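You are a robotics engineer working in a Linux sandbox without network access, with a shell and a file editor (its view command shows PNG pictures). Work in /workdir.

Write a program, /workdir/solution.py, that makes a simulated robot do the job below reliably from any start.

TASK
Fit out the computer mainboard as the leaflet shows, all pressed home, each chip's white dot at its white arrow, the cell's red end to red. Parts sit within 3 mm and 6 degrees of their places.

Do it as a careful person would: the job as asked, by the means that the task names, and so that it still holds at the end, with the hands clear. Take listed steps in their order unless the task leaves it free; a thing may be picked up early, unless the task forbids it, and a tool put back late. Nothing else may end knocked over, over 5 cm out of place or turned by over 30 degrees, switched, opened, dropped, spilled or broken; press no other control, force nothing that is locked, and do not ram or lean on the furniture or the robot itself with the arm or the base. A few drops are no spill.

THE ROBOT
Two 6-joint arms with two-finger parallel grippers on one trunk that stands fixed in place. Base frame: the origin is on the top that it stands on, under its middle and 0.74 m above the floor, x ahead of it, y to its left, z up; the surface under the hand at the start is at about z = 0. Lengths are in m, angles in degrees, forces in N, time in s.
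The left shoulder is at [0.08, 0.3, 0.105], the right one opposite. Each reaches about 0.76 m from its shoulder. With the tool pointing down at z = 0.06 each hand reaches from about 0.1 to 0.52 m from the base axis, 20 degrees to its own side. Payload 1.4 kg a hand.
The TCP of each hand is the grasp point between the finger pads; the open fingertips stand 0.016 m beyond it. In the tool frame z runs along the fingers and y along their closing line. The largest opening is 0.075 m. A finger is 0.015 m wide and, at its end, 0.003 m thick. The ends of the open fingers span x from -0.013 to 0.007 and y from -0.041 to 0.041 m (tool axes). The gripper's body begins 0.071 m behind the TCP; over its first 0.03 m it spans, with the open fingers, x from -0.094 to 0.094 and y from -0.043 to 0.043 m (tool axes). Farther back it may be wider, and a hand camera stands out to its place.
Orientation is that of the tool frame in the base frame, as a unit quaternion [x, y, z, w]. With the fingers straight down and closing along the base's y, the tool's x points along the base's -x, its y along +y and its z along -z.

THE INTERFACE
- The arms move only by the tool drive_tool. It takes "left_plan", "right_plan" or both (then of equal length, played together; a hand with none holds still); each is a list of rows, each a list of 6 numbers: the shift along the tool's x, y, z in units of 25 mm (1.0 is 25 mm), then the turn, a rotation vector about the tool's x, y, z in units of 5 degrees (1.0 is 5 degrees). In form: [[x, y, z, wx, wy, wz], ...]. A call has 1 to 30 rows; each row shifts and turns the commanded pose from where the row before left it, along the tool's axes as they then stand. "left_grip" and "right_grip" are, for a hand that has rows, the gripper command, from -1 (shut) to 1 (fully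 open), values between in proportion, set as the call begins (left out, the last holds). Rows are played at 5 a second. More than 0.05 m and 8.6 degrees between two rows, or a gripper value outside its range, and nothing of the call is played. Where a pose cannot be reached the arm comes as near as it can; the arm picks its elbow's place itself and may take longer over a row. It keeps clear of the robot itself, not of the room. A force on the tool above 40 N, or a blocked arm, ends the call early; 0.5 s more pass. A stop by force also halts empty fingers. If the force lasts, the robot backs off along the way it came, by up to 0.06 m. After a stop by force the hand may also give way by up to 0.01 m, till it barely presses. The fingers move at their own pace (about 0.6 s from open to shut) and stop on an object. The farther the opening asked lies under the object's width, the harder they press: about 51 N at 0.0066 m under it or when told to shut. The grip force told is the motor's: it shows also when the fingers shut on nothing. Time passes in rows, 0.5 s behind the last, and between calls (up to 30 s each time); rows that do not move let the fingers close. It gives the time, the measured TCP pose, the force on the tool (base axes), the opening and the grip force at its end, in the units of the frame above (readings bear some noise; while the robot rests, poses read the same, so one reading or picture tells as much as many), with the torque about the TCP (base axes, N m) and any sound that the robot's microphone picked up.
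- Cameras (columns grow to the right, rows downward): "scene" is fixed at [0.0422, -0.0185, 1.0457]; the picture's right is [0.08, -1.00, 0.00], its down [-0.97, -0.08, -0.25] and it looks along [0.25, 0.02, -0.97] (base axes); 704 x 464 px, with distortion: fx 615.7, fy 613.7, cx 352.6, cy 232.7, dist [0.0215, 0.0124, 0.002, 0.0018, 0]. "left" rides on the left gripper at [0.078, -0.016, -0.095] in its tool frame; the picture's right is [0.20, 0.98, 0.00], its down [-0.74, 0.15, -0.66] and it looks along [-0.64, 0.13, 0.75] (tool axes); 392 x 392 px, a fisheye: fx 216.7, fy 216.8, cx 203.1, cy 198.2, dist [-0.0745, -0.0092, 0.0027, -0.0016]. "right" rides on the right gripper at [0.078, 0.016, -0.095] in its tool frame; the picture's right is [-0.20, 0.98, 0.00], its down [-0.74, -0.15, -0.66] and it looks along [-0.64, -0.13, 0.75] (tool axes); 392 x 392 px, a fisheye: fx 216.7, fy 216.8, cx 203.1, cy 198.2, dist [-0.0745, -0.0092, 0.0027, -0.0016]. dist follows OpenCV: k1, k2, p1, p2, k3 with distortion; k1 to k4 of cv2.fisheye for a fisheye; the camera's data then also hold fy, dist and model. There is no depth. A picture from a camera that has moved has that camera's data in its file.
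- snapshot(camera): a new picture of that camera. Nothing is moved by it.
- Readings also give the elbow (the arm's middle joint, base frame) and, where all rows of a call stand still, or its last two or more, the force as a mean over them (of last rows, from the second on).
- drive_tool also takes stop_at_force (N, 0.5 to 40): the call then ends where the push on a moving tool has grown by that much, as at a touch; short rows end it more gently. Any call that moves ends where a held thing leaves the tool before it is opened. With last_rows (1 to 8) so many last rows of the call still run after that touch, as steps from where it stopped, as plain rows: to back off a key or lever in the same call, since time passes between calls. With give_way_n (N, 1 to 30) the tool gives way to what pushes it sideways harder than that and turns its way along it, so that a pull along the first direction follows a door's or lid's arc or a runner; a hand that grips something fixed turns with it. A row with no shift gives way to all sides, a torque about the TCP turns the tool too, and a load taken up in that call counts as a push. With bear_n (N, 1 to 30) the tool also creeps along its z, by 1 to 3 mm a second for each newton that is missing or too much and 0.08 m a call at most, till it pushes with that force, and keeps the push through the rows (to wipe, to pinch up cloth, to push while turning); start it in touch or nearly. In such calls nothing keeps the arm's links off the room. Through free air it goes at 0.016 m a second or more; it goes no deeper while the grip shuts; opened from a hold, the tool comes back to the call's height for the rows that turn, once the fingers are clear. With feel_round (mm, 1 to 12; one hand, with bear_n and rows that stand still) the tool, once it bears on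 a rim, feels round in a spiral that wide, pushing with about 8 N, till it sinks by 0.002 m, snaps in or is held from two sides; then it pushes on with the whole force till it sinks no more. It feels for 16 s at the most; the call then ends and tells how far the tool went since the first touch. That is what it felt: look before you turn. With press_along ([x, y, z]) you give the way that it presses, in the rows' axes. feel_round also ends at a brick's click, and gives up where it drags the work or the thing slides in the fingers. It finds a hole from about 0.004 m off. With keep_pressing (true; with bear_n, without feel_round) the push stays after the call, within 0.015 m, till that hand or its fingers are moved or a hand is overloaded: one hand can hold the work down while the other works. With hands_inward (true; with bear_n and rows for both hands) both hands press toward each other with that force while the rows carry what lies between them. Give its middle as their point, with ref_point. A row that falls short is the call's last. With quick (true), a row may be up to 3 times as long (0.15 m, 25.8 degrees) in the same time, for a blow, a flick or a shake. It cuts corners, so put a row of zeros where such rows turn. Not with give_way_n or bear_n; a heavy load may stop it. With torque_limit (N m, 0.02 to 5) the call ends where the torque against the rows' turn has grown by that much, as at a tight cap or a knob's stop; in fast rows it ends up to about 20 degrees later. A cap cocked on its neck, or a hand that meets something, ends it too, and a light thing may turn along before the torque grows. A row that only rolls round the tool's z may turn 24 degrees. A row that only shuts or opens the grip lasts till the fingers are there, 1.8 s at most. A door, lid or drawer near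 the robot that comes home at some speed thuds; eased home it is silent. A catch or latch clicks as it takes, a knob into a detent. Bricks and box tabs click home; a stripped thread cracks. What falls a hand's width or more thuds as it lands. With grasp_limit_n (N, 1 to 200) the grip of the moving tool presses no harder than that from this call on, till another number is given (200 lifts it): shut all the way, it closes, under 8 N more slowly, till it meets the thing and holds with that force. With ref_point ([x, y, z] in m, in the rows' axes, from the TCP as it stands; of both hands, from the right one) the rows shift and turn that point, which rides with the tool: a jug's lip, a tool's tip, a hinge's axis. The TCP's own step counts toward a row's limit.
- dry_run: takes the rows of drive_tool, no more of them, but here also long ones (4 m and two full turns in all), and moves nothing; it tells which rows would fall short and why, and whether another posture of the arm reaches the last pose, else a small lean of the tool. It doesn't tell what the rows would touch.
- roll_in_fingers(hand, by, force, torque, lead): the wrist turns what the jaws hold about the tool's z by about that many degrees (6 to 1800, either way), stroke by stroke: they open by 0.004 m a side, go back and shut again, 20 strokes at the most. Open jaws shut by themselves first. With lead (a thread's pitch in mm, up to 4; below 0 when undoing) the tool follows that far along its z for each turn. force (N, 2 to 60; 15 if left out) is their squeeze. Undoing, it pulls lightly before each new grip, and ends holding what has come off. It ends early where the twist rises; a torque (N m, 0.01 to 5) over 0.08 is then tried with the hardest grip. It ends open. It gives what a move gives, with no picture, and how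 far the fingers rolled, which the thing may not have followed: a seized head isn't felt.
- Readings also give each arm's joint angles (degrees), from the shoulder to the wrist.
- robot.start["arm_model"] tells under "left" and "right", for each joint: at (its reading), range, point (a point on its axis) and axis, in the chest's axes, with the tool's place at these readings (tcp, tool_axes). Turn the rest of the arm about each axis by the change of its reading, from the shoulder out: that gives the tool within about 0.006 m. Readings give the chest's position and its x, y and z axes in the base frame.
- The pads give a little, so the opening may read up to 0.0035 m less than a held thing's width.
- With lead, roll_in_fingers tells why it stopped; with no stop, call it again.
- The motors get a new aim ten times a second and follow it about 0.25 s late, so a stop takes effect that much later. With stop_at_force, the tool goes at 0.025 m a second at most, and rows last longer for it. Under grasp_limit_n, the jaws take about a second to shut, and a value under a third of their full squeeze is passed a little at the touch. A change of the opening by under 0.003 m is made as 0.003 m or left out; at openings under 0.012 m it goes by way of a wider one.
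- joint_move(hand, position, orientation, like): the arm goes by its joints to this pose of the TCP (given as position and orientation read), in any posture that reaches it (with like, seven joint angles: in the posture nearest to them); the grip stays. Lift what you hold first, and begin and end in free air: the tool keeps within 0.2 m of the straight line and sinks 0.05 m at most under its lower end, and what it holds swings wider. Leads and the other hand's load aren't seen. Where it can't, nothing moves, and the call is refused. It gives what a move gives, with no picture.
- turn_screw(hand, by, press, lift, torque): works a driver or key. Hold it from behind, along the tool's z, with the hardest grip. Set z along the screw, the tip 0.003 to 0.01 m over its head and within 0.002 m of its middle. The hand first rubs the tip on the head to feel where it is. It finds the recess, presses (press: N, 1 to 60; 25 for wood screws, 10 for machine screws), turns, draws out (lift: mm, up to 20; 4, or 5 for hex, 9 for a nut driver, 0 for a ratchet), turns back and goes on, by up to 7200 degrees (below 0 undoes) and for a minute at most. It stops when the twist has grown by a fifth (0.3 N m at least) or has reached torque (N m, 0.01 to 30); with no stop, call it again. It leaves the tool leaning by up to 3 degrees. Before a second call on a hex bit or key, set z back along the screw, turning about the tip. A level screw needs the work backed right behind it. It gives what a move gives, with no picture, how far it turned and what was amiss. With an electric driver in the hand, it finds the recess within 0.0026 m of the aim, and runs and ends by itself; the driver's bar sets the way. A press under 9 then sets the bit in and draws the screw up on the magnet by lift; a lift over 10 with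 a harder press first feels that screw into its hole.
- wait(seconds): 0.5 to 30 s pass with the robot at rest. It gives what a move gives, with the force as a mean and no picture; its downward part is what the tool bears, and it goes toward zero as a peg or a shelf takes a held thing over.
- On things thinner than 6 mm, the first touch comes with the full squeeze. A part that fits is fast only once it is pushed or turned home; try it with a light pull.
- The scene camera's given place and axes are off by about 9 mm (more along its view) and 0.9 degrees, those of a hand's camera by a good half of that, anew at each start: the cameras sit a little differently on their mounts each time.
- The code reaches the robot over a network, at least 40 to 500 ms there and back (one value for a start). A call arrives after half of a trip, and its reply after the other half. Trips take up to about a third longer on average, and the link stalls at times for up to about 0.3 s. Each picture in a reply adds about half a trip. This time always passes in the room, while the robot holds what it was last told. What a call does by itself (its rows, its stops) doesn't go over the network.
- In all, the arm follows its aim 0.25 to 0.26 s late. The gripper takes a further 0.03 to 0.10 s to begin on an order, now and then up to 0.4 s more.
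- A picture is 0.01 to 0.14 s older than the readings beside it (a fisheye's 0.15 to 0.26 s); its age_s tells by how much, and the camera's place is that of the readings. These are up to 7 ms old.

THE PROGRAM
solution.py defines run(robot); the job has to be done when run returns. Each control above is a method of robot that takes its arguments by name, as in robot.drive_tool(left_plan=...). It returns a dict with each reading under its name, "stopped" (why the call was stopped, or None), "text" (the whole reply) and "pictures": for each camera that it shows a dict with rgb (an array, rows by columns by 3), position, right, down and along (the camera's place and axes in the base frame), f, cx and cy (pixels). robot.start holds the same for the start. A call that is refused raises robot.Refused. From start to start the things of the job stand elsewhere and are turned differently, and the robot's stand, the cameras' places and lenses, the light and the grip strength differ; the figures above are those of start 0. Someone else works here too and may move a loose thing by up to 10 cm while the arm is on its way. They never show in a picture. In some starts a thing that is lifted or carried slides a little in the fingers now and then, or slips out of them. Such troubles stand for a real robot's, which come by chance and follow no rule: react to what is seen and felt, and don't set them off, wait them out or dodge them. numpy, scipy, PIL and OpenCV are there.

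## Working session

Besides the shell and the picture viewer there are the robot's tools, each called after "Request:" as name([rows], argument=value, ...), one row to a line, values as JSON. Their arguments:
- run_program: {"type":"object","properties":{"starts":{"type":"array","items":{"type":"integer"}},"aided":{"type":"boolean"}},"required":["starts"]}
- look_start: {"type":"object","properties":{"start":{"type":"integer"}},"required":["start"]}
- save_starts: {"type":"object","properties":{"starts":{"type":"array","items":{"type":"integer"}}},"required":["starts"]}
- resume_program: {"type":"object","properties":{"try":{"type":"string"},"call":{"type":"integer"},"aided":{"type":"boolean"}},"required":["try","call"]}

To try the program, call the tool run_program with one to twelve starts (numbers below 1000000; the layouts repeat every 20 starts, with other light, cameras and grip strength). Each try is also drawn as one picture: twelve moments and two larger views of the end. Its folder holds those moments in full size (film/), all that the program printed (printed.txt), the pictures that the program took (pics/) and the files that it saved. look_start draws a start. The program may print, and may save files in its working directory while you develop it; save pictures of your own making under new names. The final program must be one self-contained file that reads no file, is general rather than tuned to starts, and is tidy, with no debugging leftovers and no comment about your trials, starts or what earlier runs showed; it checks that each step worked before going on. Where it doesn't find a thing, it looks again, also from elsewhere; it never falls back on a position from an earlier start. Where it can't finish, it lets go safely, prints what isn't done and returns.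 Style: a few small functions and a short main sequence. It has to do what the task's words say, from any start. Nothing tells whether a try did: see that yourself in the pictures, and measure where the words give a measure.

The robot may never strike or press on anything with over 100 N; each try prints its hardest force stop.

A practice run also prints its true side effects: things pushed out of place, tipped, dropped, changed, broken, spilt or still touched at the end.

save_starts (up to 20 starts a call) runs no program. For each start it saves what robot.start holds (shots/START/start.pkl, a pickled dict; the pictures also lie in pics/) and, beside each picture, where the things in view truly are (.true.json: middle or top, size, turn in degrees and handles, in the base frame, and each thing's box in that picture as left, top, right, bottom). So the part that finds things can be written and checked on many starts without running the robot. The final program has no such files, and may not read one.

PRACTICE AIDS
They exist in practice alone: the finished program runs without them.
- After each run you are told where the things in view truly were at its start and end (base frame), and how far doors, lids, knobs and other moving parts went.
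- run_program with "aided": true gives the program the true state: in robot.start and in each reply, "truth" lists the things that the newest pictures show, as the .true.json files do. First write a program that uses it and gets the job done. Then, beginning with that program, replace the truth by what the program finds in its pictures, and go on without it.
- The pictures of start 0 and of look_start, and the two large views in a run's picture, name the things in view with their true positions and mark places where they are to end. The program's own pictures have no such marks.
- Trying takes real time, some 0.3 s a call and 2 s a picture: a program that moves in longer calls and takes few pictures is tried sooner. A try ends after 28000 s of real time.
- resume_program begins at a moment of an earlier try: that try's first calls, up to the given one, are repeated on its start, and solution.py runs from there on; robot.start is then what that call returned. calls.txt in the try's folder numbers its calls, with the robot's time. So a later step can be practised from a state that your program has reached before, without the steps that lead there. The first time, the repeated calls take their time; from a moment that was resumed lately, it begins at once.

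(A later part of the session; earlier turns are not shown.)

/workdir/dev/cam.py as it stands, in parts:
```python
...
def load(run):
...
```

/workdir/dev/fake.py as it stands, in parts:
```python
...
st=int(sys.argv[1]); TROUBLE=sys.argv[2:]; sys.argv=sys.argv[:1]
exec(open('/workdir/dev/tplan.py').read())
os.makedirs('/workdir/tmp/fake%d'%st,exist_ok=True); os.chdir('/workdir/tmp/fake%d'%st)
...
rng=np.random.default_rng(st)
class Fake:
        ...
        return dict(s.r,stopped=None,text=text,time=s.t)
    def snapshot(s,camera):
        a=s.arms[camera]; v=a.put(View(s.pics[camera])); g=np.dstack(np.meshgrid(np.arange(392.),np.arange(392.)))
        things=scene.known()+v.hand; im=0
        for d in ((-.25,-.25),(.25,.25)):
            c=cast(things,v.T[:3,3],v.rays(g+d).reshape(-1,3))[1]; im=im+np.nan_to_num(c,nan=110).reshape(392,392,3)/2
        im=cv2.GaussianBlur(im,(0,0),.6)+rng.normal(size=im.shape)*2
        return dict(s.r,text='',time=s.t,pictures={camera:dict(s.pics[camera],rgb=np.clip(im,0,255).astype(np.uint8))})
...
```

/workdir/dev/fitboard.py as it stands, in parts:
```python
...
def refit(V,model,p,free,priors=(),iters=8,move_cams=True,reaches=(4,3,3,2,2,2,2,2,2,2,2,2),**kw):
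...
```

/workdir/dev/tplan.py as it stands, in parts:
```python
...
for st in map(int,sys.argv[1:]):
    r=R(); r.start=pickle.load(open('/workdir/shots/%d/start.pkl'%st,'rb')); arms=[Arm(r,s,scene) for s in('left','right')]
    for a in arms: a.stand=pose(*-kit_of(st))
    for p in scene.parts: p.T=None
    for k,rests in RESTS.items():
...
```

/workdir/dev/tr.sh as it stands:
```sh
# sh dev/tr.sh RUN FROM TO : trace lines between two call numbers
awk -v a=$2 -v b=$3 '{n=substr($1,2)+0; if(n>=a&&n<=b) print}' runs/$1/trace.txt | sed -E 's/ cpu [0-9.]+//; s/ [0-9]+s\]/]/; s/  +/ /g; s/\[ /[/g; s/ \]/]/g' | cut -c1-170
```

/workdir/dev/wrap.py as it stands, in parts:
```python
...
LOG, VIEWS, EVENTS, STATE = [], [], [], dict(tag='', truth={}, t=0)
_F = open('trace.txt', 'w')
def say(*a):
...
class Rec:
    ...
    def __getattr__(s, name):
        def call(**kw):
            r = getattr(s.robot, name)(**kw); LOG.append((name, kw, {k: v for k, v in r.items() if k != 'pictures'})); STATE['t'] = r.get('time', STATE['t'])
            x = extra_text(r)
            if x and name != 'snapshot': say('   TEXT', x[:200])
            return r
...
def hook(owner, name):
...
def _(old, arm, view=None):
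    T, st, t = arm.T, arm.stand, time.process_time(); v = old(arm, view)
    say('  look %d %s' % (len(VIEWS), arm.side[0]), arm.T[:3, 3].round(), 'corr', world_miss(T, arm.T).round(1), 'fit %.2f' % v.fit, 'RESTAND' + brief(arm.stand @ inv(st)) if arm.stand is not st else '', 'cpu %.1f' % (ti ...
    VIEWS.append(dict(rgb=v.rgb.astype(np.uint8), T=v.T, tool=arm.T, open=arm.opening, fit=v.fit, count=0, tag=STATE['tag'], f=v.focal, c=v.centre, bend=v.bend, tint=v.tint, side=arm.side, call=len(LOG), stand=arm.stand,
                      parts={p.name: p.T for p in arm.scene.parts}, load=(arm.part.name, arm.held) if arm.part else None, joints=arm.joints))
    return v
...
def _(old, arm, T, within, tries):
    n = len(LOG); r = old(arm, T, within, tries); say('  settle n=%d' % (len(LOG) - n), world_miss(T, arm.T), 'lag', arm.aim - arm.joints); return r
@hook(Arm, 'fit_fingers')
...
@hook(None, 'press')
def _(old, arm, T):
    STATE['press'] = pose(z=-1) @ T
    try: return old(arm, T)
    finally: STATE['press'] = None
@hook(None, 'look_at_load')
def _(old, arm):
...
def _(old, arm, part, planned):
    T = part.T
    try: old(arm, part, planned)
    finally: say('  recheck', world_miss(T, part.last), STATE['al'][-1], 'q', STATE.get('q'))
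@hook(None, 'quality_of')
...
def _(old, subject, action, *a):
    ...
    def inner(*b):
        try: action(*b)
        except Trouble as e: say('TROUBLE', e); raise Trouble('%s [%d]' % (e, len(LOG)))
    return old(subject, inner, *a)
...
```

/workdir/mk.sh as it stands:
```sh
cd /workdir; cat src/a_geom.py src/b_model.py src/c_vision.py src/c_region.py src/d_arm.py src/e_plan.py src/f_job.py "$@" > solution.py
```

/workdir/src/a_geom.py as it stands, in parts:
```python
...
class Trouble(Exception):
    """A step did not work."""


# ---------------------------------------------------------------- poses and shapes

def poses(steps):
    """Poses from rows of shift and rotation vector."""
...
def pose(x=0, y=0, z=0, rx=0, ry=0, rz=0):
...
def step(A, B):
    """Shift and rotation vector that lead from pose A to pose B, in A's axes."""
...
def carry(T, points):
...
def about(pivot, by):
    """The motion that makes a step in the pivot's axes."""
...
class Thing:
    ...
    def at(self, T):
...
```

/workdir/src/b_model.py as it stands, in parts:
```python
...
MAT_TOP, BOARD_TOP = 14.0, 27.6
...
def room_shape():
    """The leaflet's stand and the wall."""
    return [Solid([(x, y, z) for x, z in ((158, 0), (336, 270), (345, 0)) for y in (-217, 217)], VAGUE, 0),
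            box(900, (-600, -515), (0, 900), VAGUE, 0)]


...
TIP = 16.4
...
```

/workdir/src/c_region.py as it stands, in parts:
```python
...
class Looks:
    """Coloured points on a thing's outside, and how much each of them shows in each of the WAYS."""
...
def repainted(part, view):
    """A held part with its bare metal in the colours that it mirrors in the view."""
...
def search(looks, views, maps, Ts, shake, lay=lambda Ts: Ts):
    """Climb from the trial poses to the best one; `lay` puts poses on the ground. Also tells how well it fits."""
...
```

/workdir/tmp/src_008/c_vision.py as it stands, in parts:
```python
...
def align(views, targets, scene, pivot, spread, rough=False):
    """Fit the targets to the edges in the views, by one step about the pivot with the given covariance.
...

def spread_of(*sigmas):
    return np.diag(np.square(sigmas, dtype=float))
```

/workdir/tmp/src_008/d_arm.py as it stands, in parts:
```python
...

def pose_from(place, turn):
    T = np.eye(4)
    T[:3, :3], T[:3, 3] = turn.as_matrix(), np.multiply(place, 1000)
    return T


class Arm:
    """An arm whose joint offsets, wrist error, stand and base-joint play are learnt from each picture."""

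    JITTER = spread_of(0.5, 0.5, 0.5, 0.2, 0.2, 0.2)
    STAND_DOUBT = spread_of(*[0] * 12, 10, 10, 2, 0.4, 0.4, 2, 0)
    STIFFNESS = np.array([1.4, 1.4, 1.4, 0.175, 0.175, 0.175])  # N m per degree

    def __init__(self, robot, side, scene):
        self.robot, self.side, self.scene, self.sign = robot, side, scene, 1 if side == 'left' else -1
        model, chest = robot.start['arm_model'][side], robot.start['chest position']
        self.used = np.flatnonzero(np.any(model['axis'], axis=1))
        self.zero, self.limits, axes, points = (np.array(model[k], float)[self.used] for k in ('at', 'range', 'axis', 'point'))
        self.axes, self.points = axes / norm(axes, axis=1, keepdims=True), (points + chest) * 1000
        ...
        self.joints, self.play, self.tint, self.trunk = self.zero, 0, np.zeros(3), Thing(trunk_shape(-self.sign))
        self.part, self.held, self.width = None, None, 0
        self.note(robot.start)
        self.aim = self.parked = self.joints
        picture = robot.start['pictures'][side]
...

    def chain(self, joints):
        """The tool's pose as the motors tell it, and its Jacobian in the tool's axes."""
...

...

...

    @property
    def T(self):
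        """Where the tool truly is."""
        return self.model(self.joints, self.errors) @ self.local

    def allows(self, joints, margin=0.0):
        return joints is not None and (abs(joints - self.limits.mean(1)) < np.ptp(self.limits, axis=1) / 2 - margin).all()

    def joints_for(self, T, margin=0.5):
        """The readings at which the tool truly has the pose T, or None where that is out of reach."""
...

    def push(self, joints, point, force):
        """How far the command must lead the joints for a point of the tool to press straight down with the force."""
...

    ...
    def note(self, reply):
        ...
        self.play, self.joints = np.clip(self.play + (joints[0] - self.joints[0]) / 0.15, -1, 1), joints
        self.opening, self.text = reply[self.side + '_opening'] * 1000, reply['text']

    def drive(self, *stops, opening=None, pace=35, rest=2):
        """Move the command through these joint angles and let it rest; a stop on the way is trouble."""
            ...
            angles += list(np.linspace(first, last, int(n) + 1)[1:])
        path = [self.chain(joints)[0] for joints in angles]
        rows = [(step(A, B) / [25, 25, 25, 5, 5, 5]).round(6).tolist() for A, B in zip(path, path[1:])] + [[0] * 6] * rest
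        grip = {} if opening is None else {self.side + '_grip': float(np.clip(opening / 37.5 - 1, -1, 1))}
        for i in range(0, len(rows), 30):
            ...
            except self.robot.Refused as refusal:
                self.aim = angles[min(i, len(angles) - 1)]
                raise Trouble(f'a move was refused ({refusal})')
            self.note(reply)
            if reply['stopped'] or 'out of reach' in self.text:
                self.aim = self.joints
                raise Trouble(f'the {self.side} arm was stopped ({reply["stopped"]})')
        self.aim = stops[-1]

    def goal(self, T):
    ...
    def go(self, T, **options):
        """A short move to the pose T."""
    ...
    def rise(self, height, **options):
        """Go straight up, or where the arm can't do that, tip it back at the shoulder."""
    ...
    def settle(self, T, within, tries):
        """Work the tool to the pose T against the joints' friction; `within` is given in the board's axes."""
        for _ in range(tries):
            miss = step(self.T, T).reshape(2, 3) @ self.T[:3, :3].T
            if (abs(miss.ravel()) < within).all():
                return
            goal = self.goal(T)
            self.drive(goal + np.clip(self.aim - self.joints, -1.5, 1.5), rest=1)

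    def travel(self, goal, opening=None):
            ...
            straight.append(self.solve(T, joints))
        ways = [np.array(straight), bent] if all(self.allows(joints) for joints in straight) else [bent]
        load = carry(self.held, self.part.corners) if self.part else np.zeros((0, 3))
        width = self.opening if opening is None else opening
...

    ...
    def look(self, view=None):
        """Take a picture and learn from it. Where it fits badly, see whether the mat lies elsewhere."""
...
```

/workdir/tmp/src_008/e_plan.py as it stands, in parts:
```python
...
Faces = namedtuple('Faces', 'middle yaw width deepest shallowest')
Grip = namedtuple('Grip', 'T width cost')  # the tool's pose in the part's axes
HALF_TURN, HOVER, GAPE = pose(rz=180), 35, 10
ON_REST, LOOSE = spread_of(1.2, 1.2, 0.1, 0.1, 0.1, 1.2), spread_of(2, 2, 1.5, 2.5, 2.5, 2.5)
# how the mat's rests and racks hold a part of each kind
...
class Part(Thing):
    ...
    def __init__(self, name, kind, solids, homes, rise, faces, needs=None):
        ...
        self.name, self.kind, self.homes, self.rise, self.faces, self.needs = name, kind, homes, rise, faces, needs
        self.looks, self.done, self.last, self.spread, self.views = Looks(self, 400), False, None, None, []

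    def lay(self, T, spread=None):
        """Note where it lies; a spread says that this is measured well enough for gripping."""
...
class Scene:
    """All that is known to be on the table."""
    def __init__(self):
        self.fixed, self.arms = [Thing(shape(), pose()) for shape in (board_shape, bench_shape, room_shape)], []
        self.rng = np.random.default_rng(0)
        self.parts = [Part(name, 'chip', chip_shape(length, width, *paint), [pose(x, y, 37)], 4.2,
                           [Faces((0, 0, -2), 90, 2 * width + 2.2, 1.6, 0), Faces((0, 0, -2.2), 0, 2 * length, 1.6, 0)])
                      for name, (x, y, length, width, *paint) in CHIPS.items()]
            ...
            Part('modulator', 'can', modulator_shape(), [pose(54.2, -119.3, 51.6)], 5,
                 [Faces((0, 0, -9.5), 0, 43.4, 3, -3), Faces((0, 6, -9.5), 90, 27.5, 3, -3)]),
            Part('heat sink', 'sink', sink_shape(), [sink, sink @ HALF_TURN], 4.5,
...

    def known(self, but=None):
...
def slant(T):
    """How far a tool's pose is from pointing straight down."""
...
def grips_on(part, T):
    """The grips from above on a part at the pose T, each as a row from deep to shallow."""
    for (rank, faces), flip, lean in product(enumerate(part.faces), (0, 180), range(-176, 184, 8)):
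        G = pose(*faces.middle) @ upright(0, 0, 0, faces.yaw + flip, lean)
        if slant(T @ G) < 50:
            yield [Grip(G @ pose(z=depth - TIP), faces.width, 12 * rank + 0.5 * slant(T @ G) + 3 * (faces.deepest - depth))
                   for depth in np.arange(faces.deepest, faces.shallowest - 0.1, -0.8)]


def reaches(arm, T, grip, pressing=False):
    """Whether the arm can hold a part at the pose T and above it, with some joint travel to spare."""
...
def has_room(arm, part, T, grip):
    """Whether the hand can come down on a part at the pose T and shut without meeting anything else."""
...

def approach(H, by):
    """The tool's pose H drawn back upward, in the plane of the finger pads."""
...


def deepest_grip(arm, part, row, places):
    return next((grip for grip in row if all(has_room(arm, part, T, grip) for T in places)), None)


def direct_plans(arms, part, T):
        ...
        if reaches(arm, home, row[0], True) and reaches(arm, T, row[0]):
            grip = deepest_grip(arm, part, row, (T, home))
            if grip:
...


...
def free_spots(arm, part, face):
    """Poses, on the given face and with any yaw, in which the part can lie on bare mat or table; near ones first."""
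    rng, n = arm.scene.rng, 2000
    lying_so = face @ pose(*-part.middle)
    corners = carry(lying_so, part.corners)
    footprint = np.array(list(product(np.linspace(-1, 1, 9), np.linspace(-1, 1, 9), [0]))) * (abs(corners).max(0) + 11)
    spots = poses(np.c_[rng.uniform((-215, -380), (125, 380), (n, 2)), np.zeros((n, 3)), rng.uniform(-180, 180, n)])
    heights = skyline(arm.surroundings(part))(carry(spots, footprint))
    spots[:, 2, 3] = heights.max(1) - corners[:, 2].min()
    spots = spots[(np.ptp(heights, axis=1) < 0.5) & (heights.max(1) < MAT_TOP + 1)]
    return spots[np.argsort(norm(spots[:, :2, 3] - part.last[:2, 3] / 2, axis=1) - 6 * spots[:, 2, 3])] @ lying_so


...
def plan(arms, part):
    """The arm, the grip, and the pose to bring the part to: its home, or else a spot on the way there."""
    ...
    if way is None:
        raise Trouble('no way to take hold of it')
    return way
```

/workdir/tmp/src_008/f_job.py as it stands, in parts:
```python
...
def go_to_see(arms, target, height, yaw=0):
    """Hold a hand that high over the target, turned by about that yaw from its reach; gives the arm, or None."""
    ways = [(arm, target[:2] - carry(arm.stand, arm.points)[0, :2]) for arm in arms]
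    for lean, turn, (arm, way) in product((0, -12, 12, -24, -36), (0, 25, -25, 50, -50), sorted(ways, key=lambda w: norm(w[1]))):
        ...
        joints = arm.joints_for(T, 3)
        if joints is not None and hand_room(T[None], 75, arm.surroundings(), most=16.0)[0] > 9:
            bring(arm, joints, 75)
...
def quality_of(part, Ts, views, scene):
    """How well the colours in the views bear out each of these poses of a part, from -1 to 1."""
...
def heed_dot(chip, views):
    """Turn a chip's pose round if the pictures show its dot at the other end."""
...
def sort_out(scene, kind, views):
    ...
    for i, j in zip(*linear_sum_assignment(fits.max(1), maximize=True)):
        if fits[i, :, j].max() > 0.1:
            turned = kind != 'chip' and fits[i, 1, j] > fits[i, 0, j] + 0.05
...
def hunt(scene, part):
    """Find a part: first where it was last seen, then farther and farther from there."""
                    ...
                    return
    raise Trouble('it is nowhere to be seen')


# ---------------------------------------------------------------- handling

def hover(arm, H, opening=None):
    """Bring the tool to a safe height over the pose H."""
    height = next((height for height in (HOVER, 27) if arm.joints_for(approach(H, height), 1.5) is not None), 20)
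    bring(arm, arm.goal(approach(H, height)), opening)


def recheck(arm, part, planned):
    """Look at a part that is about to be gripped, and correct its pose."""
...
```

```bash
cd /workdir && python - <<'E' | cut -c1-420 | head -60
import pickle,numpy as np
out=pickle.load(open('runs/011_start0/probe.pkl','rb'))
n=0
for side,Ts,js,text,r in out:
    if 'body' in text and n<3: print(side,repr(text[:900]),r); n+=1; print(repr(text[-400:]))
for side,Ts,js,text,r in out:
    if 'body' not in text: print(repr(text[:600]),r); break
E
sh dev/tr.sh 008_start0 1860 1880; sh dev/tr.sh 008_start0 3060 3066
```

```text
right "right hand would fall short: row 2, 3, 4, 5, 6, 7, 8, 9, 10, 11, 12, 13, 14, 15, 16, 17, 18, 19, 20, 21, 22, 23, 24, 25, 26, 27, 28, 29 (row 2: the arm would meet the robot's body; short by 0.037 m and 0.0 degrees; no clear posture reaches the last pose from here)" {'stopped': None, 'right hand would fall short': "row 2, 3, 4, 5, 6, 7, 8, 9, 10, 11, 12, 13, 14, 15, 16, 17, 18, 19, 20, 21, 22, 23, 24, 25, 26, 2
"right hand would fall short: row 2, 3, 4, 5, 6, 7, 8, 9, 10, 11, 12, 13, 14, 15, 16, 17, 18, 19, 20, 21, 22, 23, 24, 25, 26, 27, 28, 29 (row 2: the arm would meet the robot's body; short by 0.037 m and 0.0 degrees; no clear posture reaches the last pose from here)"
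right "right hand would fall short: row 22, 23, 24, 25, 26, 27, 28, 29 (row 22: the arm would meet the robot's body; short by 0.011 m and 2.0 degrees; no clear posture reaches the last pose from here; it does with the tool turned by [13.0, 27.0, -4.0] degrees about the base axes)" {'stopped': None, 'right hand would fall short': "row 22, 23, 24, 25, 26, 27, 28, 29 (row 22: the arm would meet the robot's body; short b
"right hand would fall short: row 22, 23, 24, 25, 26, 27, 28, 29 (row 22: the arm would meet the robot's body; short by 0.011 m and 2.0 degrees; no clear posture reaches the last pose from here; it does with the tool turned by [13.0, 27.0, -4.0] degrees about the base axes)"
right "right hand would fall short: row 2, 3, 4, 5, 6, 7, 8, 9, 10, 11, 12, 13, 14, 15, 16, 17, 18, 19, 20, 21, 22, 23, 24, 25, 26, 27, 28, 29 (row 2: the arm would meet the robot's body; short by 0.017 m and 0.0 degrees; no clear posture reaches the last pose from here; it does with the tool turned by [5.0, 29.0, 4.0] degrees about the base axes)" {'stopped': None, 'right hand would fall short': "row 2, 3, 4, 5, 6, 
"right hand would fall short: row 2, 3, 4, 5, 6, 7, 8, 9, 10, 11, 12, 13, 14, 15, 16, 17, 18, 19, 20, 21, 22, 23, 24, 25, 26, 27, 28, 29 (row 2: the arm would meet the robot's body; short by 0.017 m and 0.0 degrees; no clear posture reaches the last pose from here; it does with the tool turned by [5.0, 29.0, 4.0] degrees about the base axes)"
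'right hand would fall short: row 1, 2, 3, 4, 5, 6, 7, 8, 9, 10, 11, 12, 13, 14, 15, 16, 17, 18, 19, 20, 21, 22, 23, 24, 25, 26, 27, 28, 29 (row 1: joint 4 at its end (1 is at the shoulder); short by 0.195 m and 91.0 degrees; another posture of the arm reaches the last pose)' {'stopped': None, 'right hand would fall short': 'row 1, 2, 3, 4, 5, 6, 7, 8, 9, 10, 11, 12, 13, 14, 15, 16, 17, 18, 19, 20, 21, 22, 23, 24, 25
[1861] look 692 r [59. -117. 83.] corr [0.5 -0.7 0.5 -0.1 -0.1 -0.1] fit 0.76 
[1861] quality modulator [0.41]
[1861] ===== heat sink
[1863] look 693 r [-159. -264. 81.] corr [-0.1 1. 0.2 0.2 -0.1 0.2] fit 0.73 
[1865] look 694 r [-145. -248. 76.] corr [0.5 0.5 -0. 0.1 -0.1 -0.1] fit 0.64 
[1867] look 695 r [-169. -246. 80.] corr [-0.3 -0.9 0. -0.1 -0.2 0.1] fit 0.67 
[1867] lying heat sink (-166.4 -256.1 16.1 yaw 131 tilt 14) q 0.73
[1867] inspect True 0.94/1171 (-168.0 -257.5 15.8 yaw 131 tilt 14)
[1867] PLAN heat sink right from (-169.8 -258.9 24.5 yaw 131 tilt 14) to (48.0 30.0 51.0 yaw -0 tilt 0) w 52 slant 21/16 yaw -0 tip -7.4
[1868] TEXT right hand out of reach, approached as far as the arm can: row 12 (row 12: the arm would meet the robot's body; short by 0.003 m and 5.0 degrees)
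[1868] picked o 62.1
[1869] TROUBLE the right arm was stopped (None)
[1869] ===== heat sink
[1869] PLAN heat sink right from (-169.8 -258.9 24.5 yaw 131 tilt 14) to (48.0 30.0 51.0 yaw -0 tilt 0) w 52 slant 21/16 yaw -0 tip -7.4
[1870] TEXT right hand out of reach, approached as far as the arm can: row 3 (row 3: the arm would meet the robot's body; short by 0.004 m and 2.0 degrees)
[1870] picked o 62.1
[1871] TROUBLE the right arm was stopped (None)
[1871] ===== heat sink
[1871] PLAN heat sink right from (-169.8 -258.9 24.5 yaw 131 tilt 14) to (48.0 30.0 51.0 yaw -0 tilt 0) w 52 slant 21/16 yaw -0 tip -7.4
[1872] TEXT right hand out of reach, approached as far as the arm can: row 2 (row 2: the arm would meet the robot's body; short by 0.006 m and 1.0 degrees)
[1872] picked o 62.1
[1873] TROUBLE the right arm was stopped (None)
[1873] ===== heat sink
[1873] PLAN heat sink right from (-169.8 -258.9 24.5 yaw 131 tilt 14) to (48.0 30.0 51.0 yaw -0 tilt 0) w 52 slant 21/16 yaw -0 tip -7.4
[1874] TEXT right hand out of reach, approached as far as the arm can: row 2 (row 2: the arm would meet the robot's body; short by 0.006 m and 0.0 degrees)
[1874] picked o 62.1
[1875] TROUBLE the right arm was stopped (None)
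[1875] ===== heat sink
[1875] PLAN heat sink right from (-169.8 -258.9 24.5 yaw 131 tilt 14) to (48.0 30.0 51.0 yaw -0 tilt 0) w 52 slant 21/16 yaw -0 tip -7.4
[1876] TEXT right hand out of reach, approached as far as the arm can: row 2 (row 2: the arm would meet the robot's body; short by 0.006 m and 0.0 degrees)
[1876] picked o 62.1
[1877] TROUBLE the right arm was stopped (None)
[1877] ===== memory module 1
[1879] look 696 r [10. -253. 119.] corr [0.2 0.1 -0. 0. 0.1 0.1] fit 0.69 
[1879] lying memory module 1 (57.9 -164.5 57.4 yaw 76 tilt 98) q 0.32
[3060] look 1267 l [87. 373. 118.] corr [-0.1 -0. -0.2 0. 0. -0.] fit 0.78 
[3060] lying memory module 4 (-5.0 291.0 46.1 yaw 15 tilt 145) q 0.00
[3060] TROUBLE it is nowhere to be seen
[3060] ===== fuse
[3060] TROUBLE no way to take hold of it
[3060] ===== fuse
[3060] TROUBLE no way to take hold of it
[3060] ===== fuse
[3060] TROUBLE no way to take hold of it
[3060] ===== fuse
[3060] TROUBLE no way to take hold of it
[3060] ===== fuse
[3060] TROUBLE no way to take hold of it
[3060] ===== heat sink
[3060] PLAN heat sink right from (-169.8 -258.9 24.5 yaw 131 tilt 14) to (48.0 30.0 51.0 yaw -0 tilt 0) w 52 slant 21/16 yaw -0 tip -7.4
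[3062] TEXT right hand out of reach, approached as far as the arm can: row 21 (row 21: the arm would meet the robot's body; short by 0.007 m and 5.0 degrees)
[3062] picked o 62.1
[3063] TROUBLE the right arm was stopped (None)
[3063] ===== heat sink
[3063] PLAN heat sink right from (-169.8 -258.9 24.5 yaw 131 tilt 14) to (48.0 30.0 51.0 yaw -0 tilt 0) w 52 slant 21/16 yaw -0 tip -7.4
[3064] TEXT right hand out of reach, approached as far as the arm can: row 2 (row 2: the arm would meet the robot's body; short by 0.005 m and 1.0 degrees)
[3064] picked o 62.1
[3065] TROUBLE the right arm was stopped (None)
[3065] ===== heat sink
[3065] PLAN heat sink right from (-169.8 -258.9 24.5 yaw 131 tilt 14) to (48.0 30.0 51.0 yaw -0 tilt 0) w 52 slant 21/16 yaw -0 tip -7.4
[3066] TEXT right hand out of reach, approached as far as the arm can: row 2 (row 2: the arm would meet the robot's body; short by 0.006 m and 0.0 degrees)
[3066] picked o 62.1
```

```bash
cd /workdir && python - <<'E'
import re,glob,collections
D=collections.defaultdict(list)
for f in sorted(glob.glob('runs/008*/trace.txt')):
    for l in open(f):
        m=re.search(r'===== (.*)',l)
        if m: name=m.group(1)
        m=re.search(r'recheck .*\] (\S+) q \[ ?(.*)\]',l)
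        if m and len(D[name])<12: D[name].append(m.group(1)+' '+m.group(2))
        m=re.search(r'quality (.*) \[ ?(\S+) ?\]',l)
        if m: D['seat '+name].append(m.group(2))
for k,v in D.items(): print(k,' | '.join(v))
E
grep -h "quality" runs/008_start9/trace.txt | head -14 | cut -c1-200
```

```text
processor 0.97/124 0.35 | 0.97/123 0.36 | 0.33/41 0.41 | 0.64/81 0.41 | 0.87/110 0.32 | 0.96/123 0.17 | 0.95/121 0.4 | 0.97/123 0.27
seat processor 0.3 | 0.42 | 0.2 | 0.33
video chip 0.94/104 0.53 | 0.94/104 0.48 | 0.95/106 0.58 | 0.97/109 0.52 | 0.95/105 0.51 | 0.95/105 0.47 | 0.96/107 0.57 | 0.95/106 0.52
seat video chip 0.53 | 0.5 | 0.53 | 0.58
clock crystal 0.67/16 0.36 | 0.70/16 0.43 | 0.96/23 0.39 | 0.92/22 0.45 | 0.64/16 0.3 | 0.79/19 0.38 | 0.64/16 0.34 | 0.83/20 0.37 | 0.67/16 0.39 | 0.67/16 0.37
seat clock crystal 0.49 | 0.26 | 0.41 | 0.43
system chip 0.70/42 0.4 | 0.73/38 0.38 | 0.66/39 0.42 | 0.60/31 0.45 | 0.67/40 0.4 | 0.73/38 0.3 | 0.49/26 -0.09 | 0.49/26 -0.08 | 0.51/27 -0.05 | 0.45/24 -0.08 | 0.44/24 -0.08 | 0.49/26 0.01
seat system chip -0.12 | 0.33 | -0.18 | -0.07
letters chip 0.58/34 0.45 | 0.63/37 0.47 | 0.52/43 0.44 | 0.49/40 0.47 | 0.53/31 0.44 | 0.64/38 0.46 | 0.58/35 0.44 | 0.63/33 0.41 | 0.59/35 0.45 | 0.59/35 0.45
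seat letters chip 0.41 | 0.47 | 0.4 | 0.42
sound chip 1.00/34 0.53 | 1.00/35 0.61 | 0.94/33 0.52 | 1.00/35 0.56 | 0.97/35 0.57 | 1.00/28 0.6 | 0.97/34 0.58 | 0.97/34 0.6
seat sound chip -0.08 | -0.1 | -0.08 | -0.09
right port chip 1.00/35 0.35 | 1.00/35 0.62 | 0.97/67 0.5 | 1.00/69 0.49 | 1.00/36 0.38 | 0.89/31 0.62 | 1.00/16 0.56 | 1.00/16 0.57 | 1.00/35 0.4 | 1.00/35 0.66
seat right port chip -0.06 | -0.09 | -0.07
left port chip 0.97/34 0.61 | 1.00/28 0.63 | 0.94/33 0.44 | 0.86/25 0.46 | 0.97/34 0.53 | 1.00/35 0.6 | 0.97/35 0.59 | 1.00/35 0.63 | 1.00/35 0.58 | 1.00/35 0.61
seat left port chip -0.08 | -0.08 | -0.06 | -0.06
fuse 0.63/38 0.49 | 0.65/32 0.4 | 0.86/55 0.41 | 0.70/42 0.19 | 0.74/46 0.4 | 0.58/29 0.44 | 0.75/46 0.51 | 0.62/30 0.5
cell 0.67/26 0.49 | 0.70/37 0.47 | 0.65/26 0.54 | 0.67/28 0.47 | 0.67/29 0.56 | 0.73/37 0.53 | 0.68/28 0.48 | 0.66/27 0.49
seat cell 0.42 | 0.45 | 0.51 | 0.46
modulator 0.39/25 0.2 | 0.42/28 0.15 | 0.77/176 0.42 | 0.68/154 0.21 | 0.75/169 0.47 | 0.62/140 0.08 | 0.76/174 0.47 | 0.54/123 0.03 | 0.77/174 0.48 | 0.65/149 0.04 | 0.77/173 0.42 | 0.63/144 0.07
seat modulator 0.41 | 0.37 | 0.51 | 0.49
heat sink 0.93/368 0.51 | 0.93/364 0.49 | 0.84/347 0.47 | 0.87/352 0.32
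seat heat sink 0.2 | 0.17
[36 57s]   quality processor [ 0.42 -0.46 -0.92 -0.76 -0.77 -0.73 -0.63 -0.56  0.32 -0.45 -0.92 -0.76 -0.75 -0.76 -0.63 -0.53]
[36 57s]   quality video chip [-0.24  0.45 -0.83 -0.61 -0.61 -0.72 -0.64 -0.52 -0.24  0.43 -0.81 -0.63 -0.6  -0.73 -0.65 -0.54]
[36 57s]   quality clock crystal [-0.6  -0.09  0.63 -0.22 -0.32  0.09  0.23  0.45 -0.6  -0.1   0.63 -0.27 -0.33  0.08  0.22  0.47]
[36 57s]   quality system chip [-0.55 -0.07 -0.53  0.38  0.13 -0.2   0.03  0.19 -0.57 -0.08 -0.52  0.37  0.08 -0.16  0.01  0.23]
[36 57s]   quality letters chip [-0.55 -0.07 -0.53  0.13  0.37 -0.19  0.04  0.22 -0.57 -0.08 -0.51  0.09  0.36 -0.15  0.02  0.25]
[36 57s]   quality sound chip [-0.58 -0.67 -0.8  -0.37 -0.46  0.4   0.32  0.58 -0.6  -0.67 -0.81 -0.42 -0.47  0.39  0.49  0.48]
[36 57s]   quality right port chip [-0.58 -0.69 -0.85 -0.57 -0.63 -0.08  0.36  0.43 -0.61 -0.68 -0.85 -0.58 -0.6  -0.08  0.37  0.5 ]
[36 57s]   quality left port chip [-0.58 -0.69 -0.85 -0.57 -0.63 -0.08  0.36  0.43 -0.61 -0.68 -0.85 -0.58 -0.6  -0.08  0.37  0.5 ]
[36 57s]   quality memory module 1 [-0.2  -0.14 -0.1  -0.1  -0.22 -0.24 -0.23 -0.2 ]
[36 57s]   quality memory module 2 [-0.2  -0.14 -0.1  -0.1  -0.22 -0.24 -0.23 -0.2 ]
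[36 57s]   quality memory module 3 [-0.2  -0.14 -0.1  -0.1  -0.22 -0.24 -0.23 -0.2 ]
[36 57s]   quality memory module 4 [-0.2  -0.14 -0.1  -0.1  -0.22 -0.24 -0.23 -0.2 ]
[36 57s]   quality fuse [0.53 0.54]
[36 57s]   quality cell [ 0.21 -0.18]
```

```bash
cd /workdir && python - <<'E'
def edit(path,*pairs):
    s=open(path).read()
    for a,b in pairs:
        assert s.count(a)==1,(path,a,s.count(a))
        s=s.replace(a,b)
    open(path,'w').write(s)
open('dev/ed.py','w').write('''def edit(path,*pairs):
    s=open(path).read()
    for a,b in pairs:
        assert s.count(a)==1,(path,a,s.count(a))
        s=s.replace(a,b)
    open(path,'w').write(s)
''')
edit('src/a_geom.py',('''    """A step did not work."""
''','''    """A step did not work."""


class DeadEnd(Trouble):
    """Trying the step again at once would not help."""
'''))
edit('src/b_model.py',('(-600, -515)','(-600, -521)'))
edit('src/c_vision.py',('''def spread_of(''','''def refit(view, thing, scene, pivot, usual, wide):
    """A thing's pose in a view, within the usual spread unless one within the wide spread fits far better; and the fit."""
    near, far = (align([view], [thing], scene + [thing], pivot, spread, spread is wide) for spread in (usual, wide))
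    off, _, fit, _ = far if far[3] > 1.25 * near[3] + 6 and far[2] > 0.55 else near
    return about(pivot, off) @ thing.T, fit


def spread_of('''))
edit('src/d_arm.py',
('''def pose_from(''','''def rows_through(path):
    return [(step(A, B) / [25, 25, 25, 5, 5, 5]).round(6).tolist() for A, B in zip(path, path[1:])]


def pose_from('''),
('''    STIFFNESS = np.array([1.4, 1.4, 1.4, 0.175, 0.175, 0.175])  # N m per degree
''','''    STIFFNESS = np.array([1.4, 1.4, 1.4, 0.175, 0.175, 0.175])  # N m per degree
    FOLDED = 120  # beyond this bend of the elbow the hand may meet the arm's own foot
'''),
("self.part, self.held, self.width = None, None, 0\n","self.part, self.held, self.width, self.snapped = None, None, 0, False\n"),
('''    def allows(self''','''    @property
    def foot(self):
        return carry(self.stand, self.points)[0, :2]

    @property
    def holds(self):
        return max(self.width - 4, 1) < self.opening < self.width + 3

    def allows(self'''),
('''    def push(self''','''    def folds_clear(self, joints):
        """Whether the hand keeps clear of the robot's body at these joint angles, with a little to spare."""
        if joints[2] < self.FOLDED:
            return True
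        path = [self.chain(angles)[0] for angles in np.linspace(self.aim, joints + [0, 0, 2, 0, 0, 0], 25)]
        return '24 (' not in self.robot.dry_run(**{self.side + '_plan': rows_through(path)})['text']

    def push(self'''),
('''reply[self.side + '_opening'] * 1000, reply['text']
''','''reply[self.side + '_opening'] * 1000, reply['text']
        self.snapped = (self.snapped or 'snap' in self.text) and 'pop' not in self.text
'''),
('''        path = [self.chain(joints)[0] for joints in angles]
        rows = [(step(A, B) / [25, 25, 25, 5, 5, 5]).round(6).tolist() for A, B in zip(path, path[1:])] + [[0] * 6] * rest
''','''        rows = rows_through([self.chain(joints)[0] for joints in angles]) + [[0] * 6] * rest
'''),
('''            if reply['stopped'] or 'out of reach' in self.text:
                self.aim = self.joints
                raise Trouble(f'the {self.side} arm was stopped ({reply["stopped"]})')
        self.aim = stops[-1]
''','''            stopped = reply['stopped'] or 'out of reach' in self.text
            self.aim = self.joints if stopped else angles[min(i + 30, len(angles) - 1)]
            if self.part and not self.holds:
                self.part.last, self.part = self.T @ self.held, None
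                raise Trouble('it slipped out of the fingers')
            if stopped:
                raise Trouble(f'the {self.side} arm was stopped ({reply["stopped"] or "out of reach"})')
'''),
('''                self.aim = angles[min(i, len(angles) - 1)]
                raise Trouble(f'a move''','''                raise Trouble(f'a move'''),
('''        for _ in range(tries):
            miss = step(self.T, T).reshape(2, 3) @ self.T[:3, :3].T
            if (abs(miss.ravel()) < within).all():
                return
            goal = self.goal(T)
            self.drive(goal + np.clip(self.aim - self.joints, -1.5, 1.5), rest=1)
''','''        goal, lead = self.goal(T), self.aim - self.joints
        for _ in range(tries):
            miss = step(self.T, T).reshape(2, 3) @ self.T[:3, :3].T
            if (abs(miss.ravel()) < within).all():
                return
            lead = np.clip(lead, -1.5, 1.5)
            self.drive(goal + lead)
            lead += 0.7 * (goal - self.joints)
'''),
('''        ways = [np.array(straight), bent] if all(self.allows(joints) for joints in straight) else [bent]
''','''        elbow = max(self.FOLDED, bent[:, 2].max() + 1)
        ways = [np.array(straight), bent] if all(self.allows(joints) and joints[2] < elbow for joints in straight) else [bent]
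'''))
edit('src/e_plan.py',
("HALF_TURN, HOVER, GAPE = pose(rz=180), 35, 10\n","HALF_TURN, HOVER, GAPE, DICE = pose(rz=180), 35, 10, np.random.default_rng(0)\n"),
("self.looks, self.done, self.last, self.spread, self.views = Looks(self, 400), False, None, None, []\n",
 "self.looks, self.last, self.spread, self.views, self.done, self.setbacks = Looks(self, 400), None, None, [], False, 0\n"),
("        self.rng = np.random.default_rng(0)\n",""),
("2 * width + 2.2, 1.6, 0), Faces((0, 0, -2.2), 0, 2 * length, 1.6, 0)","2 * width + 2.2, 1, -0.6), Faces((0, 0, -2.2), 0, 2 * length, 1, -0.6)"),
("Faces((0, 0, -9.5), 0, 43.4","Faces((-5, 0, -9.5), 0, 43.4"),
("range(-176, 184, 8)","range(-176, 184, 4)"),
('''            yield [Grip(G @ pose(z=depth - TIP), faces.width, 12 * rank + 0.5 * slant(T @ G) + 3 * (faces.deepest - depth))
''','''            cost = 12 * rank + 0.5 * slant(T @ G) + DICE.normal() * 5 * max(part.setbacks - 1, 0)
            yield [Grip(G @ pose(z=depth - TIP), faces.width, cost + 3 * (faces.deepest - depth))
'''),
('''each as a row from deep to shallow."""''','''each as a row from deep to shallow; setbacks shuffle their costs."""'''),
('''def approach(H, by):''','''def folds_clear(arm, H):
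    """Whether the arm keeps clear of the robot's body with the tool at the pose H and above it."""
    postures = (arm.joints_for(approach(H, by)) for by in (0, HOVER))
    return all(joints is None or arm.folds_clear(joints) for joints in postures)


def approach(H, by):'''),
('''    return next((grip for grip in row if all(has_room(arm, part, T, grip) for T in places)), None)
''','''    grip = next((grip for grip in row if all(has_room(arm, part, T, grip) for T in places)), None)
    return grip if grip and all(folds_clear(arm, T @ grip.T) for T in places) else None
'''),
("grip = deepest_grip(arm, part, row, (T, home))","grip = deepest_grip(arm, part, row, (T, pose(z=-0.8 * (part.kind == 'chip')) @ home))"),
("rng, n = arm.scene.rng, 2000\n    lying_so = face @ pose(*-part.middle)","lying_so, n = face @ pose(*-part.middle), 2000"),
("np.c_[rng.uniform((-215, -380), (125, 380), (n, 2)), np.zeros((n, 3)), rng.uniform(-180, 180, n)]","np.c_[DICE.uniform((-215, -380), (125, 380), (n, 2)), np.zeros((n, 3)), DICE.uniform(-180, 180, n)]"),
("(heights.max(1) < MAT_TOP + 1)]","(heights.max(1) < MAT_TOP + 1) & (norm(spots[:, :2, 3] - arm.foot, axis=1) > 225)]"),
("raise Trouble('no way to take hold of it')","raise DeadEnd('no way to take hold of it')"),
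)
s=open('src/f_job.py').read()
s=s[:s.index('def recheck(')]+'''def as_seen(part, T, view):
    """The part at the pose T in the colours to look for in a view from right above it."""
    return repainted(part.at(T), view) if part.kind == 'can' else part.at(T)


def recheck(arm, part, planned):
    """Look at a part that is about to be gripped, and correct its pose."""
    view = arm.look()
    T, _ = refit(view, as_seen(part, part.T, view), arm.scene.known(part), part.pivot, part.spread, NUDGED)
    if quality_of(part, [T], [view], arm.scene)[0] < -0.3:
        part.T = None
        raise Trouble('it no longer lies where it was seen')
    part.lay(T, part.spread)
    heed_dot(part, [view])
    if norm(carry(part.T, part.corners) - carry(planned, part.corners), axis=1).max() > 5:
        part.spread = None
        raise Trouble('it lies otherwise than it seemed')


def pick(arm, part, grip):
    planned = part.T
    hover(arm, part.T @ grip.T, max(45, grip.width + GAPE))
    recheck(arm, part, planned)
    arm.go(approach(part.T @ grip.T, 16), opening=grip.width + GAPE)
    recheck(arm, part, planned)
    H = part.T @ grip.T
    arm.settle(approach(H, 6), (1.2, 1.2, 2, 2, 2, 2), 3)
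    arm.settle(H, (0.9, 0.9, 0.5, 2, 2, 1.5), 12)
    arm.drive(opening=0, rest=4)
    arm.part, arm.width, part.T = part, grip.width, None
    arm.held = poses(step(arm.T, H) * [1, 0, 1, 0, 1, 0]) @ inv(grip.T)
    if not arm.holds:
        release(arm)
        raise Trouble('the fingers missed it')
    arm.rise(HOVER)


def release(arm):
    part, arm.part = arm.part, None
    part.lay(arm.T @ arm.held)
    arm.drive(opening=max(arm.width, arm.opening) + GAPE - 1, rest=3)
    arm.rise(30)


def look_at_load(arm):
    """Learn where the hand is, and how the part sits in its fingers."""
    view = copy(arm.look())
    *view.hand, load = view.hand
    T, fit = refit(view, as_seen(arm.part, load.T, view), arm.scene.known(), arm.T @ pose(z=TIP - 4), FIRM, SLID)
    if fit > 0.3:
        arm.held = inv(arm.T) @ T


def press(arm, part, home):
    """Bring the part down on its home and press, harder and harder till it snaps in; tells whether it has entered."""
    arm.drive(arm.goal(pose(z=1) @ home @ inv(arm.held)) + arm.aim - arm.joints, pace=3, rest=1)
    start, point = arm.aim, carry(arm.held, np.array([part.faces[0].middle]))[0]
    for force in (9, 18, 26, 32):
        arm.drive(start + arm.push(arm.joints, point, force), pace=4)
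        entered = arm.snapped or (arm.T @ arm.held)[2, 3] < home[2, 3] + 1.5
        if force > 10 and (arm.snapped or not entered):
            break
    arm.drive(arm.joints, pace=10, rest=1)
    return entered


def press_on_top(arm, part, home):
    """Press a part that has entered its socket the rest of the way, with the shut fingertips."""
    T, (x, y, _) = arm.T, part.faces[0].middle
    tip = carry(T, np.array([[np.clip(-150 * T[2, 0], -6, 6), 0, TIP]]))[0]
    arm.held = inv(pose(*carry(home, np.array([[x, y, part.high[:, 2].max()]]))[0] - tip) @ T) @ home
    arm.go(pose(z=12) @ home @ inv(arm.held), opening=0, rest=4)
    arm.look()
    arm.settle(pose(z=5.5) @ home @ inv(arm.held), (0.7, 0.7, 1.2, 2, 2, 2), 10)
    press(arm, part, home)
    arm.rise(25)


def insert(arm, part, home):
    def over(height, x=0, y=0):
        return pose(x, y, height) @ home @ inv(arm.held)

    hover(arm, over(0))
    arm.snapped = False
    for nudge in NUDGES:
        arm.go(over(part.rise + 10))
        look_at_load(arm)
        arm.settle(over(part.rise + 4), (1, 1, 1.5, 1.5, 1.5, 1), 3)
        look_at_load(arm)
        arm.settle(over(part.rise + 1.8, *nudge), (0.45, 0.6, 1.2, 1, 1, 0.6), 15)
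        if press(arm, part, pose(*nudge) @ home):
            break
    else:
        raise Trouble('it does not go into its socket')
    release(arm)
    for _ in range(2):
        if not arm.snapped:
            press_on_top(arm, part, home)
    part.lay(home)
    if not arm.snapped:
        raise Trouble('it does not snap in')
    if quality_of(part, [home], [arm.look()], arm.scene)[0] < -0.45:
        part.T = None
        raise Trouble('it is not in its place')
    part.done, part.spread = True, ON_REST


def put_down(arm, T):
    hover(arm, T @ inv(arm.held))
    look_at_load(arm)
    arm.go(pose(z=10) @ T @ inv(arm.held))
    arm.settle(pose(z=5) @ T @ inv(arm.held), (0.7, 0.7, 1.5, 2, 2, 1), 4)
    arm.settle(pose(z=0.8) @ T @ inv(arm.held), (1, 1, 0.8, 3, 3, 3), 4)
    release(arm)


def back_off(arm, origin):
    """After trouble: lift the hand, and lay down what it still holds; a chip on the bare mat, else where it was."""
    try:
        arm.rise(15)
        if arm.part:
            part, grip = arm.part, Grip(inv(arm.held), arm.width, 0)
            spots = free_spots(arm, part, pose())[:150] if part.kind == 'chip' else []
            put_down(arm, next((T for T in spots if reaches(arm, T, grip) and has_room(arm, part, T, grip)), origin))
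    except Trouble:
        if arm.part:
            release(arm)


def advance(scene, part):
    """Bring a part home, or a step nearer to it."""
    if part.T is None or part.spread is None:
        hunt(scene, part)
    origin, (arm, grip, target) = part.T, plan(scene.arms, part)
    try:
        pick(arm, part, grip)
        if any(target is home for home in part.homes):
            insert(arm, part, target)
        else:
            put_down(arm, target)
    except Trouble:
        part.setbacks += 1
        back_off(arm, origin)
        raise


def attempt(subject, action, *arguments):
    """Do the action; gives the trouble that it ran into, if any."""
    try:
        action(*arguments)
    except Trouble as trouble:
        print(f'{subject}: {trouble}')
        return trouble


def fit(scene, part):
    for _ in range(7):
        if part.done or isinstance(attempt(part.name, advance, scene, part), DeadEnd):
            return


def run(robot):
    scene = Scene()
    scene.arms = [Arm(robot, side, scene) for side in ('left', 'right')]
    if not attempt('survey', survey, scene):
        for part in scene.parts * 2:
            if part.needs is None or part.needs.done:
                fit(scene, part)
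    for arm in scene.arms:
        attempt('parking', park, arm)
    missing = [part.name for part in scene.parts if not part.done]
    print('Not fitted: ' + ', '.join(missing) if missing else 'All parts are fitted.')
'''
open('src/f_job.py','w').write(s)
edit('src/f_job.py',
("carry(arm.stand, arm.points)[0, :2])","arm.foot)"),
("most=16.0)[0] > 9:","most=16.0)[0] > 9 and arm.folds_clear(joints):"),
("fits[i, :, j].max() > 0.1","fits[i, :, j].max() > -0.35"),
("raise Trouble('it is nowhere to be seen')","raise DeadEnd('it is nowhere to be seen')"),
('''handling

''','''handling

# How far a part may be from where it is thought to be: pushed aside, firm in the fingers, slid in the fingers.
NUDGED, FIRM, SLID = spread_of(6, 6, 0.5, 1, 1, 8), spread_of(0.7, 0.4, 0.6, 0.4, 1.2, 0.5), spread_of(3, 0.4, 2, 0.4, 8, 0.5)
NUDGES = (0, 0), (0, 0), (-0.9, 0), (0.9, 0), (0, 1.2), (0, -1.2), (-1.7, 0), (1.7, 0)


'''))
edit('dev/wrap.py',
("            r = getattr(s.robot, name)(**kw);","            if len(LOG) > CAP: raise RuntimeError('call cap')\n            r = getattr(s.robot, name)(**kw);"),
("_F = open(","CAP = 1100\n_F = open("),
("if x and name != 'snapshot'","if x and name == 'drive_tool'"),
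("dict(rgb=v.rgb.astype(np.uint8), T=v.T","dict(T=v.T"),
('''def _(old, arm, T):
    STATE['press'] = pose(z=-1) @ T
    try: return old(arm, T)''','''def _(old, arm, part, home):
    STATE['press'] = min(part.homes, key=lambda h: abs(h - home).sum())
    try: return old(arm, part, home)'''),
("T), 'lag', arm.aim - arm.joints)","T))"),
("STATE['al'][-1], 'q', STATE.get('q'))","STATE['al'][-2:], 'q', STATE.get('q'))"),
("raise Trouble('%s [%d]' % (e, len(LOG)))","raise type(e)('%s [%d]' % (e, len(LOG)))"),
("@hook(None, 'look_at_load')","@hook(None, 'press_on_top')\ndef _(old, *a):\n    say('TROUBLE top press'); print(STATE['tag'], 'top press', len(LOG)); old(*a)\n@hook(None, 'look_at_load')"),
)
edit('dev/tplan.py',("for s in('left','right')]\n","for s in('left','right')]\n    r.dry_run=lambda **k:{'text':''}\n"))
edit('dev/fake.py',("    def snapshot(","    def dry_run(s,**k): return {'text':''}\n    def snapshot("))
E
sh mk.sh dev/wrap.py; (python dev/tplan.py 0 1 2 3 > tmp/o1.txt & python dev/tplan.py 13 14 17 19 > tmp/o2.txt; wait); cat tmp/o1.txt tmp/o2.txt | cut -c1-900
```

```text
0 procr:l0/0 y90 w16 tip-3.0 | videp:l0/0 y-90 w16 tip-3.0 | clocl:l4/4 y-90 w12 tip-3.0 | systp:l0/0 y90 w16 tip-3.0 | lettp:l0/0 y-90 w16 tip-3.0 | sounp:l0/0 y-90 w16 tip-3.0 | righp:l0/0 y-90 w16 tip-3.0 | leftp:l0/0 y-90 w16 tip-3.0 | memo1:r4/0 y90 w4 tip-10.0 | memo2:r4/0 y90 w4 tip-10.0 | memo3:r4/0 y90 w4 tip-10.0 | memo4:r4/0 y90 w4 tip-10.0 | fusee:r0/0 y90 w5 tip-3.0 | celll:r4/4 y-0 w24 tip2.8 | modur:r9/12 y-0 w43 tip-12.4 | heatk:r22/16 y-0 w52 tip-7.4
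1 procr:l0/0 y90 w16 tip-3.0 | videp:l0/0 y-90 w16 tip-3.0 | clocl:l0/0 y-90 w12 tip-3.0 | systp:l0/0 y90 w16 tip-3.0 | lettp:l0/0 y-90 w16 tip-3.0 | sounp:l0/0 y-90 w16 tip-3.0 | righp:l0/0 y-90 w16 tip-3.0 | leftp:l0/0 y90 w16 tip-3.0 | memo1:r4/0 y90 w4 tip-10.0 | memo2:r4/0 y90 w4 tip-10.0 | memo3:r4/0 y90 w4 tip-10.0 | memo4:r4/0 y90 w4 tip-10.0 | fusee:r0/0 y90 w5 tip-3.0 | celll:r0/0 y-0 w24 tip2.8 | modur:r6/0 y-0 w43 tip-12.5 | heatk:r1/16 y90 w19 tip-9.9
2 procr:l0/0 y-90 w16 tip-3.0 | videp:l12/12 y-90 w16 tip-2.2 | clocl:l0/0 y-147 w12 tip-3.0 ->(-40 187 t0) r12/12 y-0 w18 tip-2.4 | systp:l0/0 y-90 w16 tip-3.0 | lettp:l0/0 y-90 w16 tip-3.0 | sounp:l12/12 y-90 w16 tip-2.2 | righp:l0/0 y-90 w16 tip-3.0 | leftp:l4/4 y-90 w16 tip-3.0 | memo1:r4/0 y90 w4 tip-10.0 | memo2:r4/0 y90 w4 tip-10.0 | memo3:r4/0 y90 w4 tip-10.0 | memo4:r4/0 y90 w4 tip-10.0 | fusee:r0/0 y90 w5 tip-3.0 | celll:r0/0 y-0 w24 tip2.8 | modur:r13/0 y-0 w43 tip-12.5 | heatk:r3/12 y90 w19 tip-9.9
3 procr:l0/0 y90 w16 tip-3.0 | videp:l0/0 y-90 w16 tip-3.0 | clocl:l4/4 y-90 w12 tip-3.0 | systp:l0/0 y90 w16 tip-3.0 | lettp:l0/0 y-90 w16 tip-3.0 | sounp:l0/0 y-90 w16 tip-3.0 | righp:l0/0 y-90 w16 tip-3.0 | leftp:l0/0 y-90 w16 tip-3.0 | memo1:r4/0 y90 w4 tip-10.0 | memo2:r4/0 y90 w4 tip-10.0 | memo3:r4/0 y90 w4 tip-10.0 | memo4:r4/0 y90 w4 tip-10.0 | fusee:r0/0 y90 w5 tip-3.0 | celll:r4/4 y-0 w24 tip2.8 | modur:r28/38 y87 w43 tip-6.9 ->(-0 -332 t114) [3s]r27/40 y-82 w43 tip-9.1 ->(57 -199 t24) r1/0 y-0 w43 tip-12.5 | heatk:r12/16 y90 w19 tip-9.9
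13 procr:l0/0 y-90 w16 tip-3.0 | videp:l4/4 y-90 w16 tip-3.0 | clocl:l16/16 y-90 w12 tip-1.4 | systp:l0/0 y-90 w16 tip-3.0 | lettp:l0/0 y-90 w16 tip-3.0 | sounp:l4/4 y-90 w16 tip-3.0 | righp:l0/0 y-90 w16 tip-3.0 | leftp:r0/0 y-0 w52 tip-3.2 | memo1:r4/0 y90 w4 tip-10.0 | memo2:r4/0 y90 w4 tip-10.0 | memo3:r4/0 y90 w4 tip-10.0 | memo4:r4/0 y90 w4 tip-10.0 | fusee:r0/0 y90 w5 tip-3.0 | celll:r0/0 y-0 w24 tip2.8 | modur:r11/20 y-90 w28 tip-12.3 | heatk:r0/0 y90 w19 tip-10.0
14 procr:l0/0 y90 w16 tip-3.0 | videp:l0/0 y-90 w16 tip-3.0 | clocl:l4/4 y-90 w12 tip-3.0 | systp:l0/0 y90 w16 tip-3.0 | lettp:l0/0 y-90 w16 tip-3.0 | sounp:l0/0 y-90 w16 tip-3.0 | righp:l0/0 y-90 w16 tip-3.0 | leftp:l0/0 y-90 w16 tip-3.0 | memo1:r4/0 y90 w4 tip-10.0 | memo2:r4/0 y90 w4 tip-10.0 | memo3:r4/0 y90 w4 tip-10.0 | memo4:r4/0 y90 w4 tip-10.0 | fusee:r0/0 y90 w5 tip-3.0 | celll:r4/4 y-0 w24 tip2.8 | modur:r18/28 y94 w43 tip-12.1 ->(-1 -224 t0) r0/0 y-0 w43 tip-12.5 | heatk:r16/16 y90 w19 tip-9.9
17 procr:l0/0 y90 w16 tip-3.0 | videp:l0/0 y-90 w16 tip-3.0 | clocl:l0/0 y-90 w12 tip-3.0 | systp:l0/0 y90 w16 tip-3.0 | lettp:l0/0 y-90 w16 tip-3.0 | sounp:l0/0 y-90 w16 tip-3.0 | righp:l0/0 y-90 w16 tip-3.0 | leftp:l0/0 y-90 w16 tip-3.0 | memo1:r4/0 y90 w4 tip-10.0 | memo2:r4/0 y90 w4 tip-10.0 | memo3:r4/0 y90 w4 tip-10.0 | memo4:r4/0 y90 w4 tip-10.0 | fusee:r0/0 y90 w5 tip-3.0 | celll:r0/0 y-0 w24 tip2.8 | modur:r26/40 y-4 w43 tip-10.8 ->(2 -203 t24) r1/0 y-0 w43 tip-12.5 | heatk:r8/8 y90 w19 tip-10.0
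19 procr:l0/0 y90 w16 tip-3.0 | videp:l0/0 y-90 w16 tip-3.0 | clocl:l4/4 y-90 w12 tip-3.0 | systp:l0/0 y90 w16 tip-3.0 | lettp:l0/0 y-90 w16 tip-3.0 | sounp:l0/0 y-90 w16 tip-3.0 | righp:l0/0 y-90 w16 tip-3.0 | leftp:l0/0 y-90 w16 tip-3.0 | memo1:r4/0 y90 w4 tip-10.0 | memo2:r4/0 y90 w4 tip-10.0 | memo3:r4/0 y90 w4 tip-10.0 | memo4:r4/0 y90 w4 tip-10.0 | fusee:r0/0 y90 w5 tip-3.0 | celll:r4/4 y-0 w24 tip2.8 | modur:r35/36 y94 w43 tip-11.5 ->(45 -207 t12) r0/0 y-0 w43 tip-12.5 | heatk:r1/16 y90 w19 tip-9.9
```

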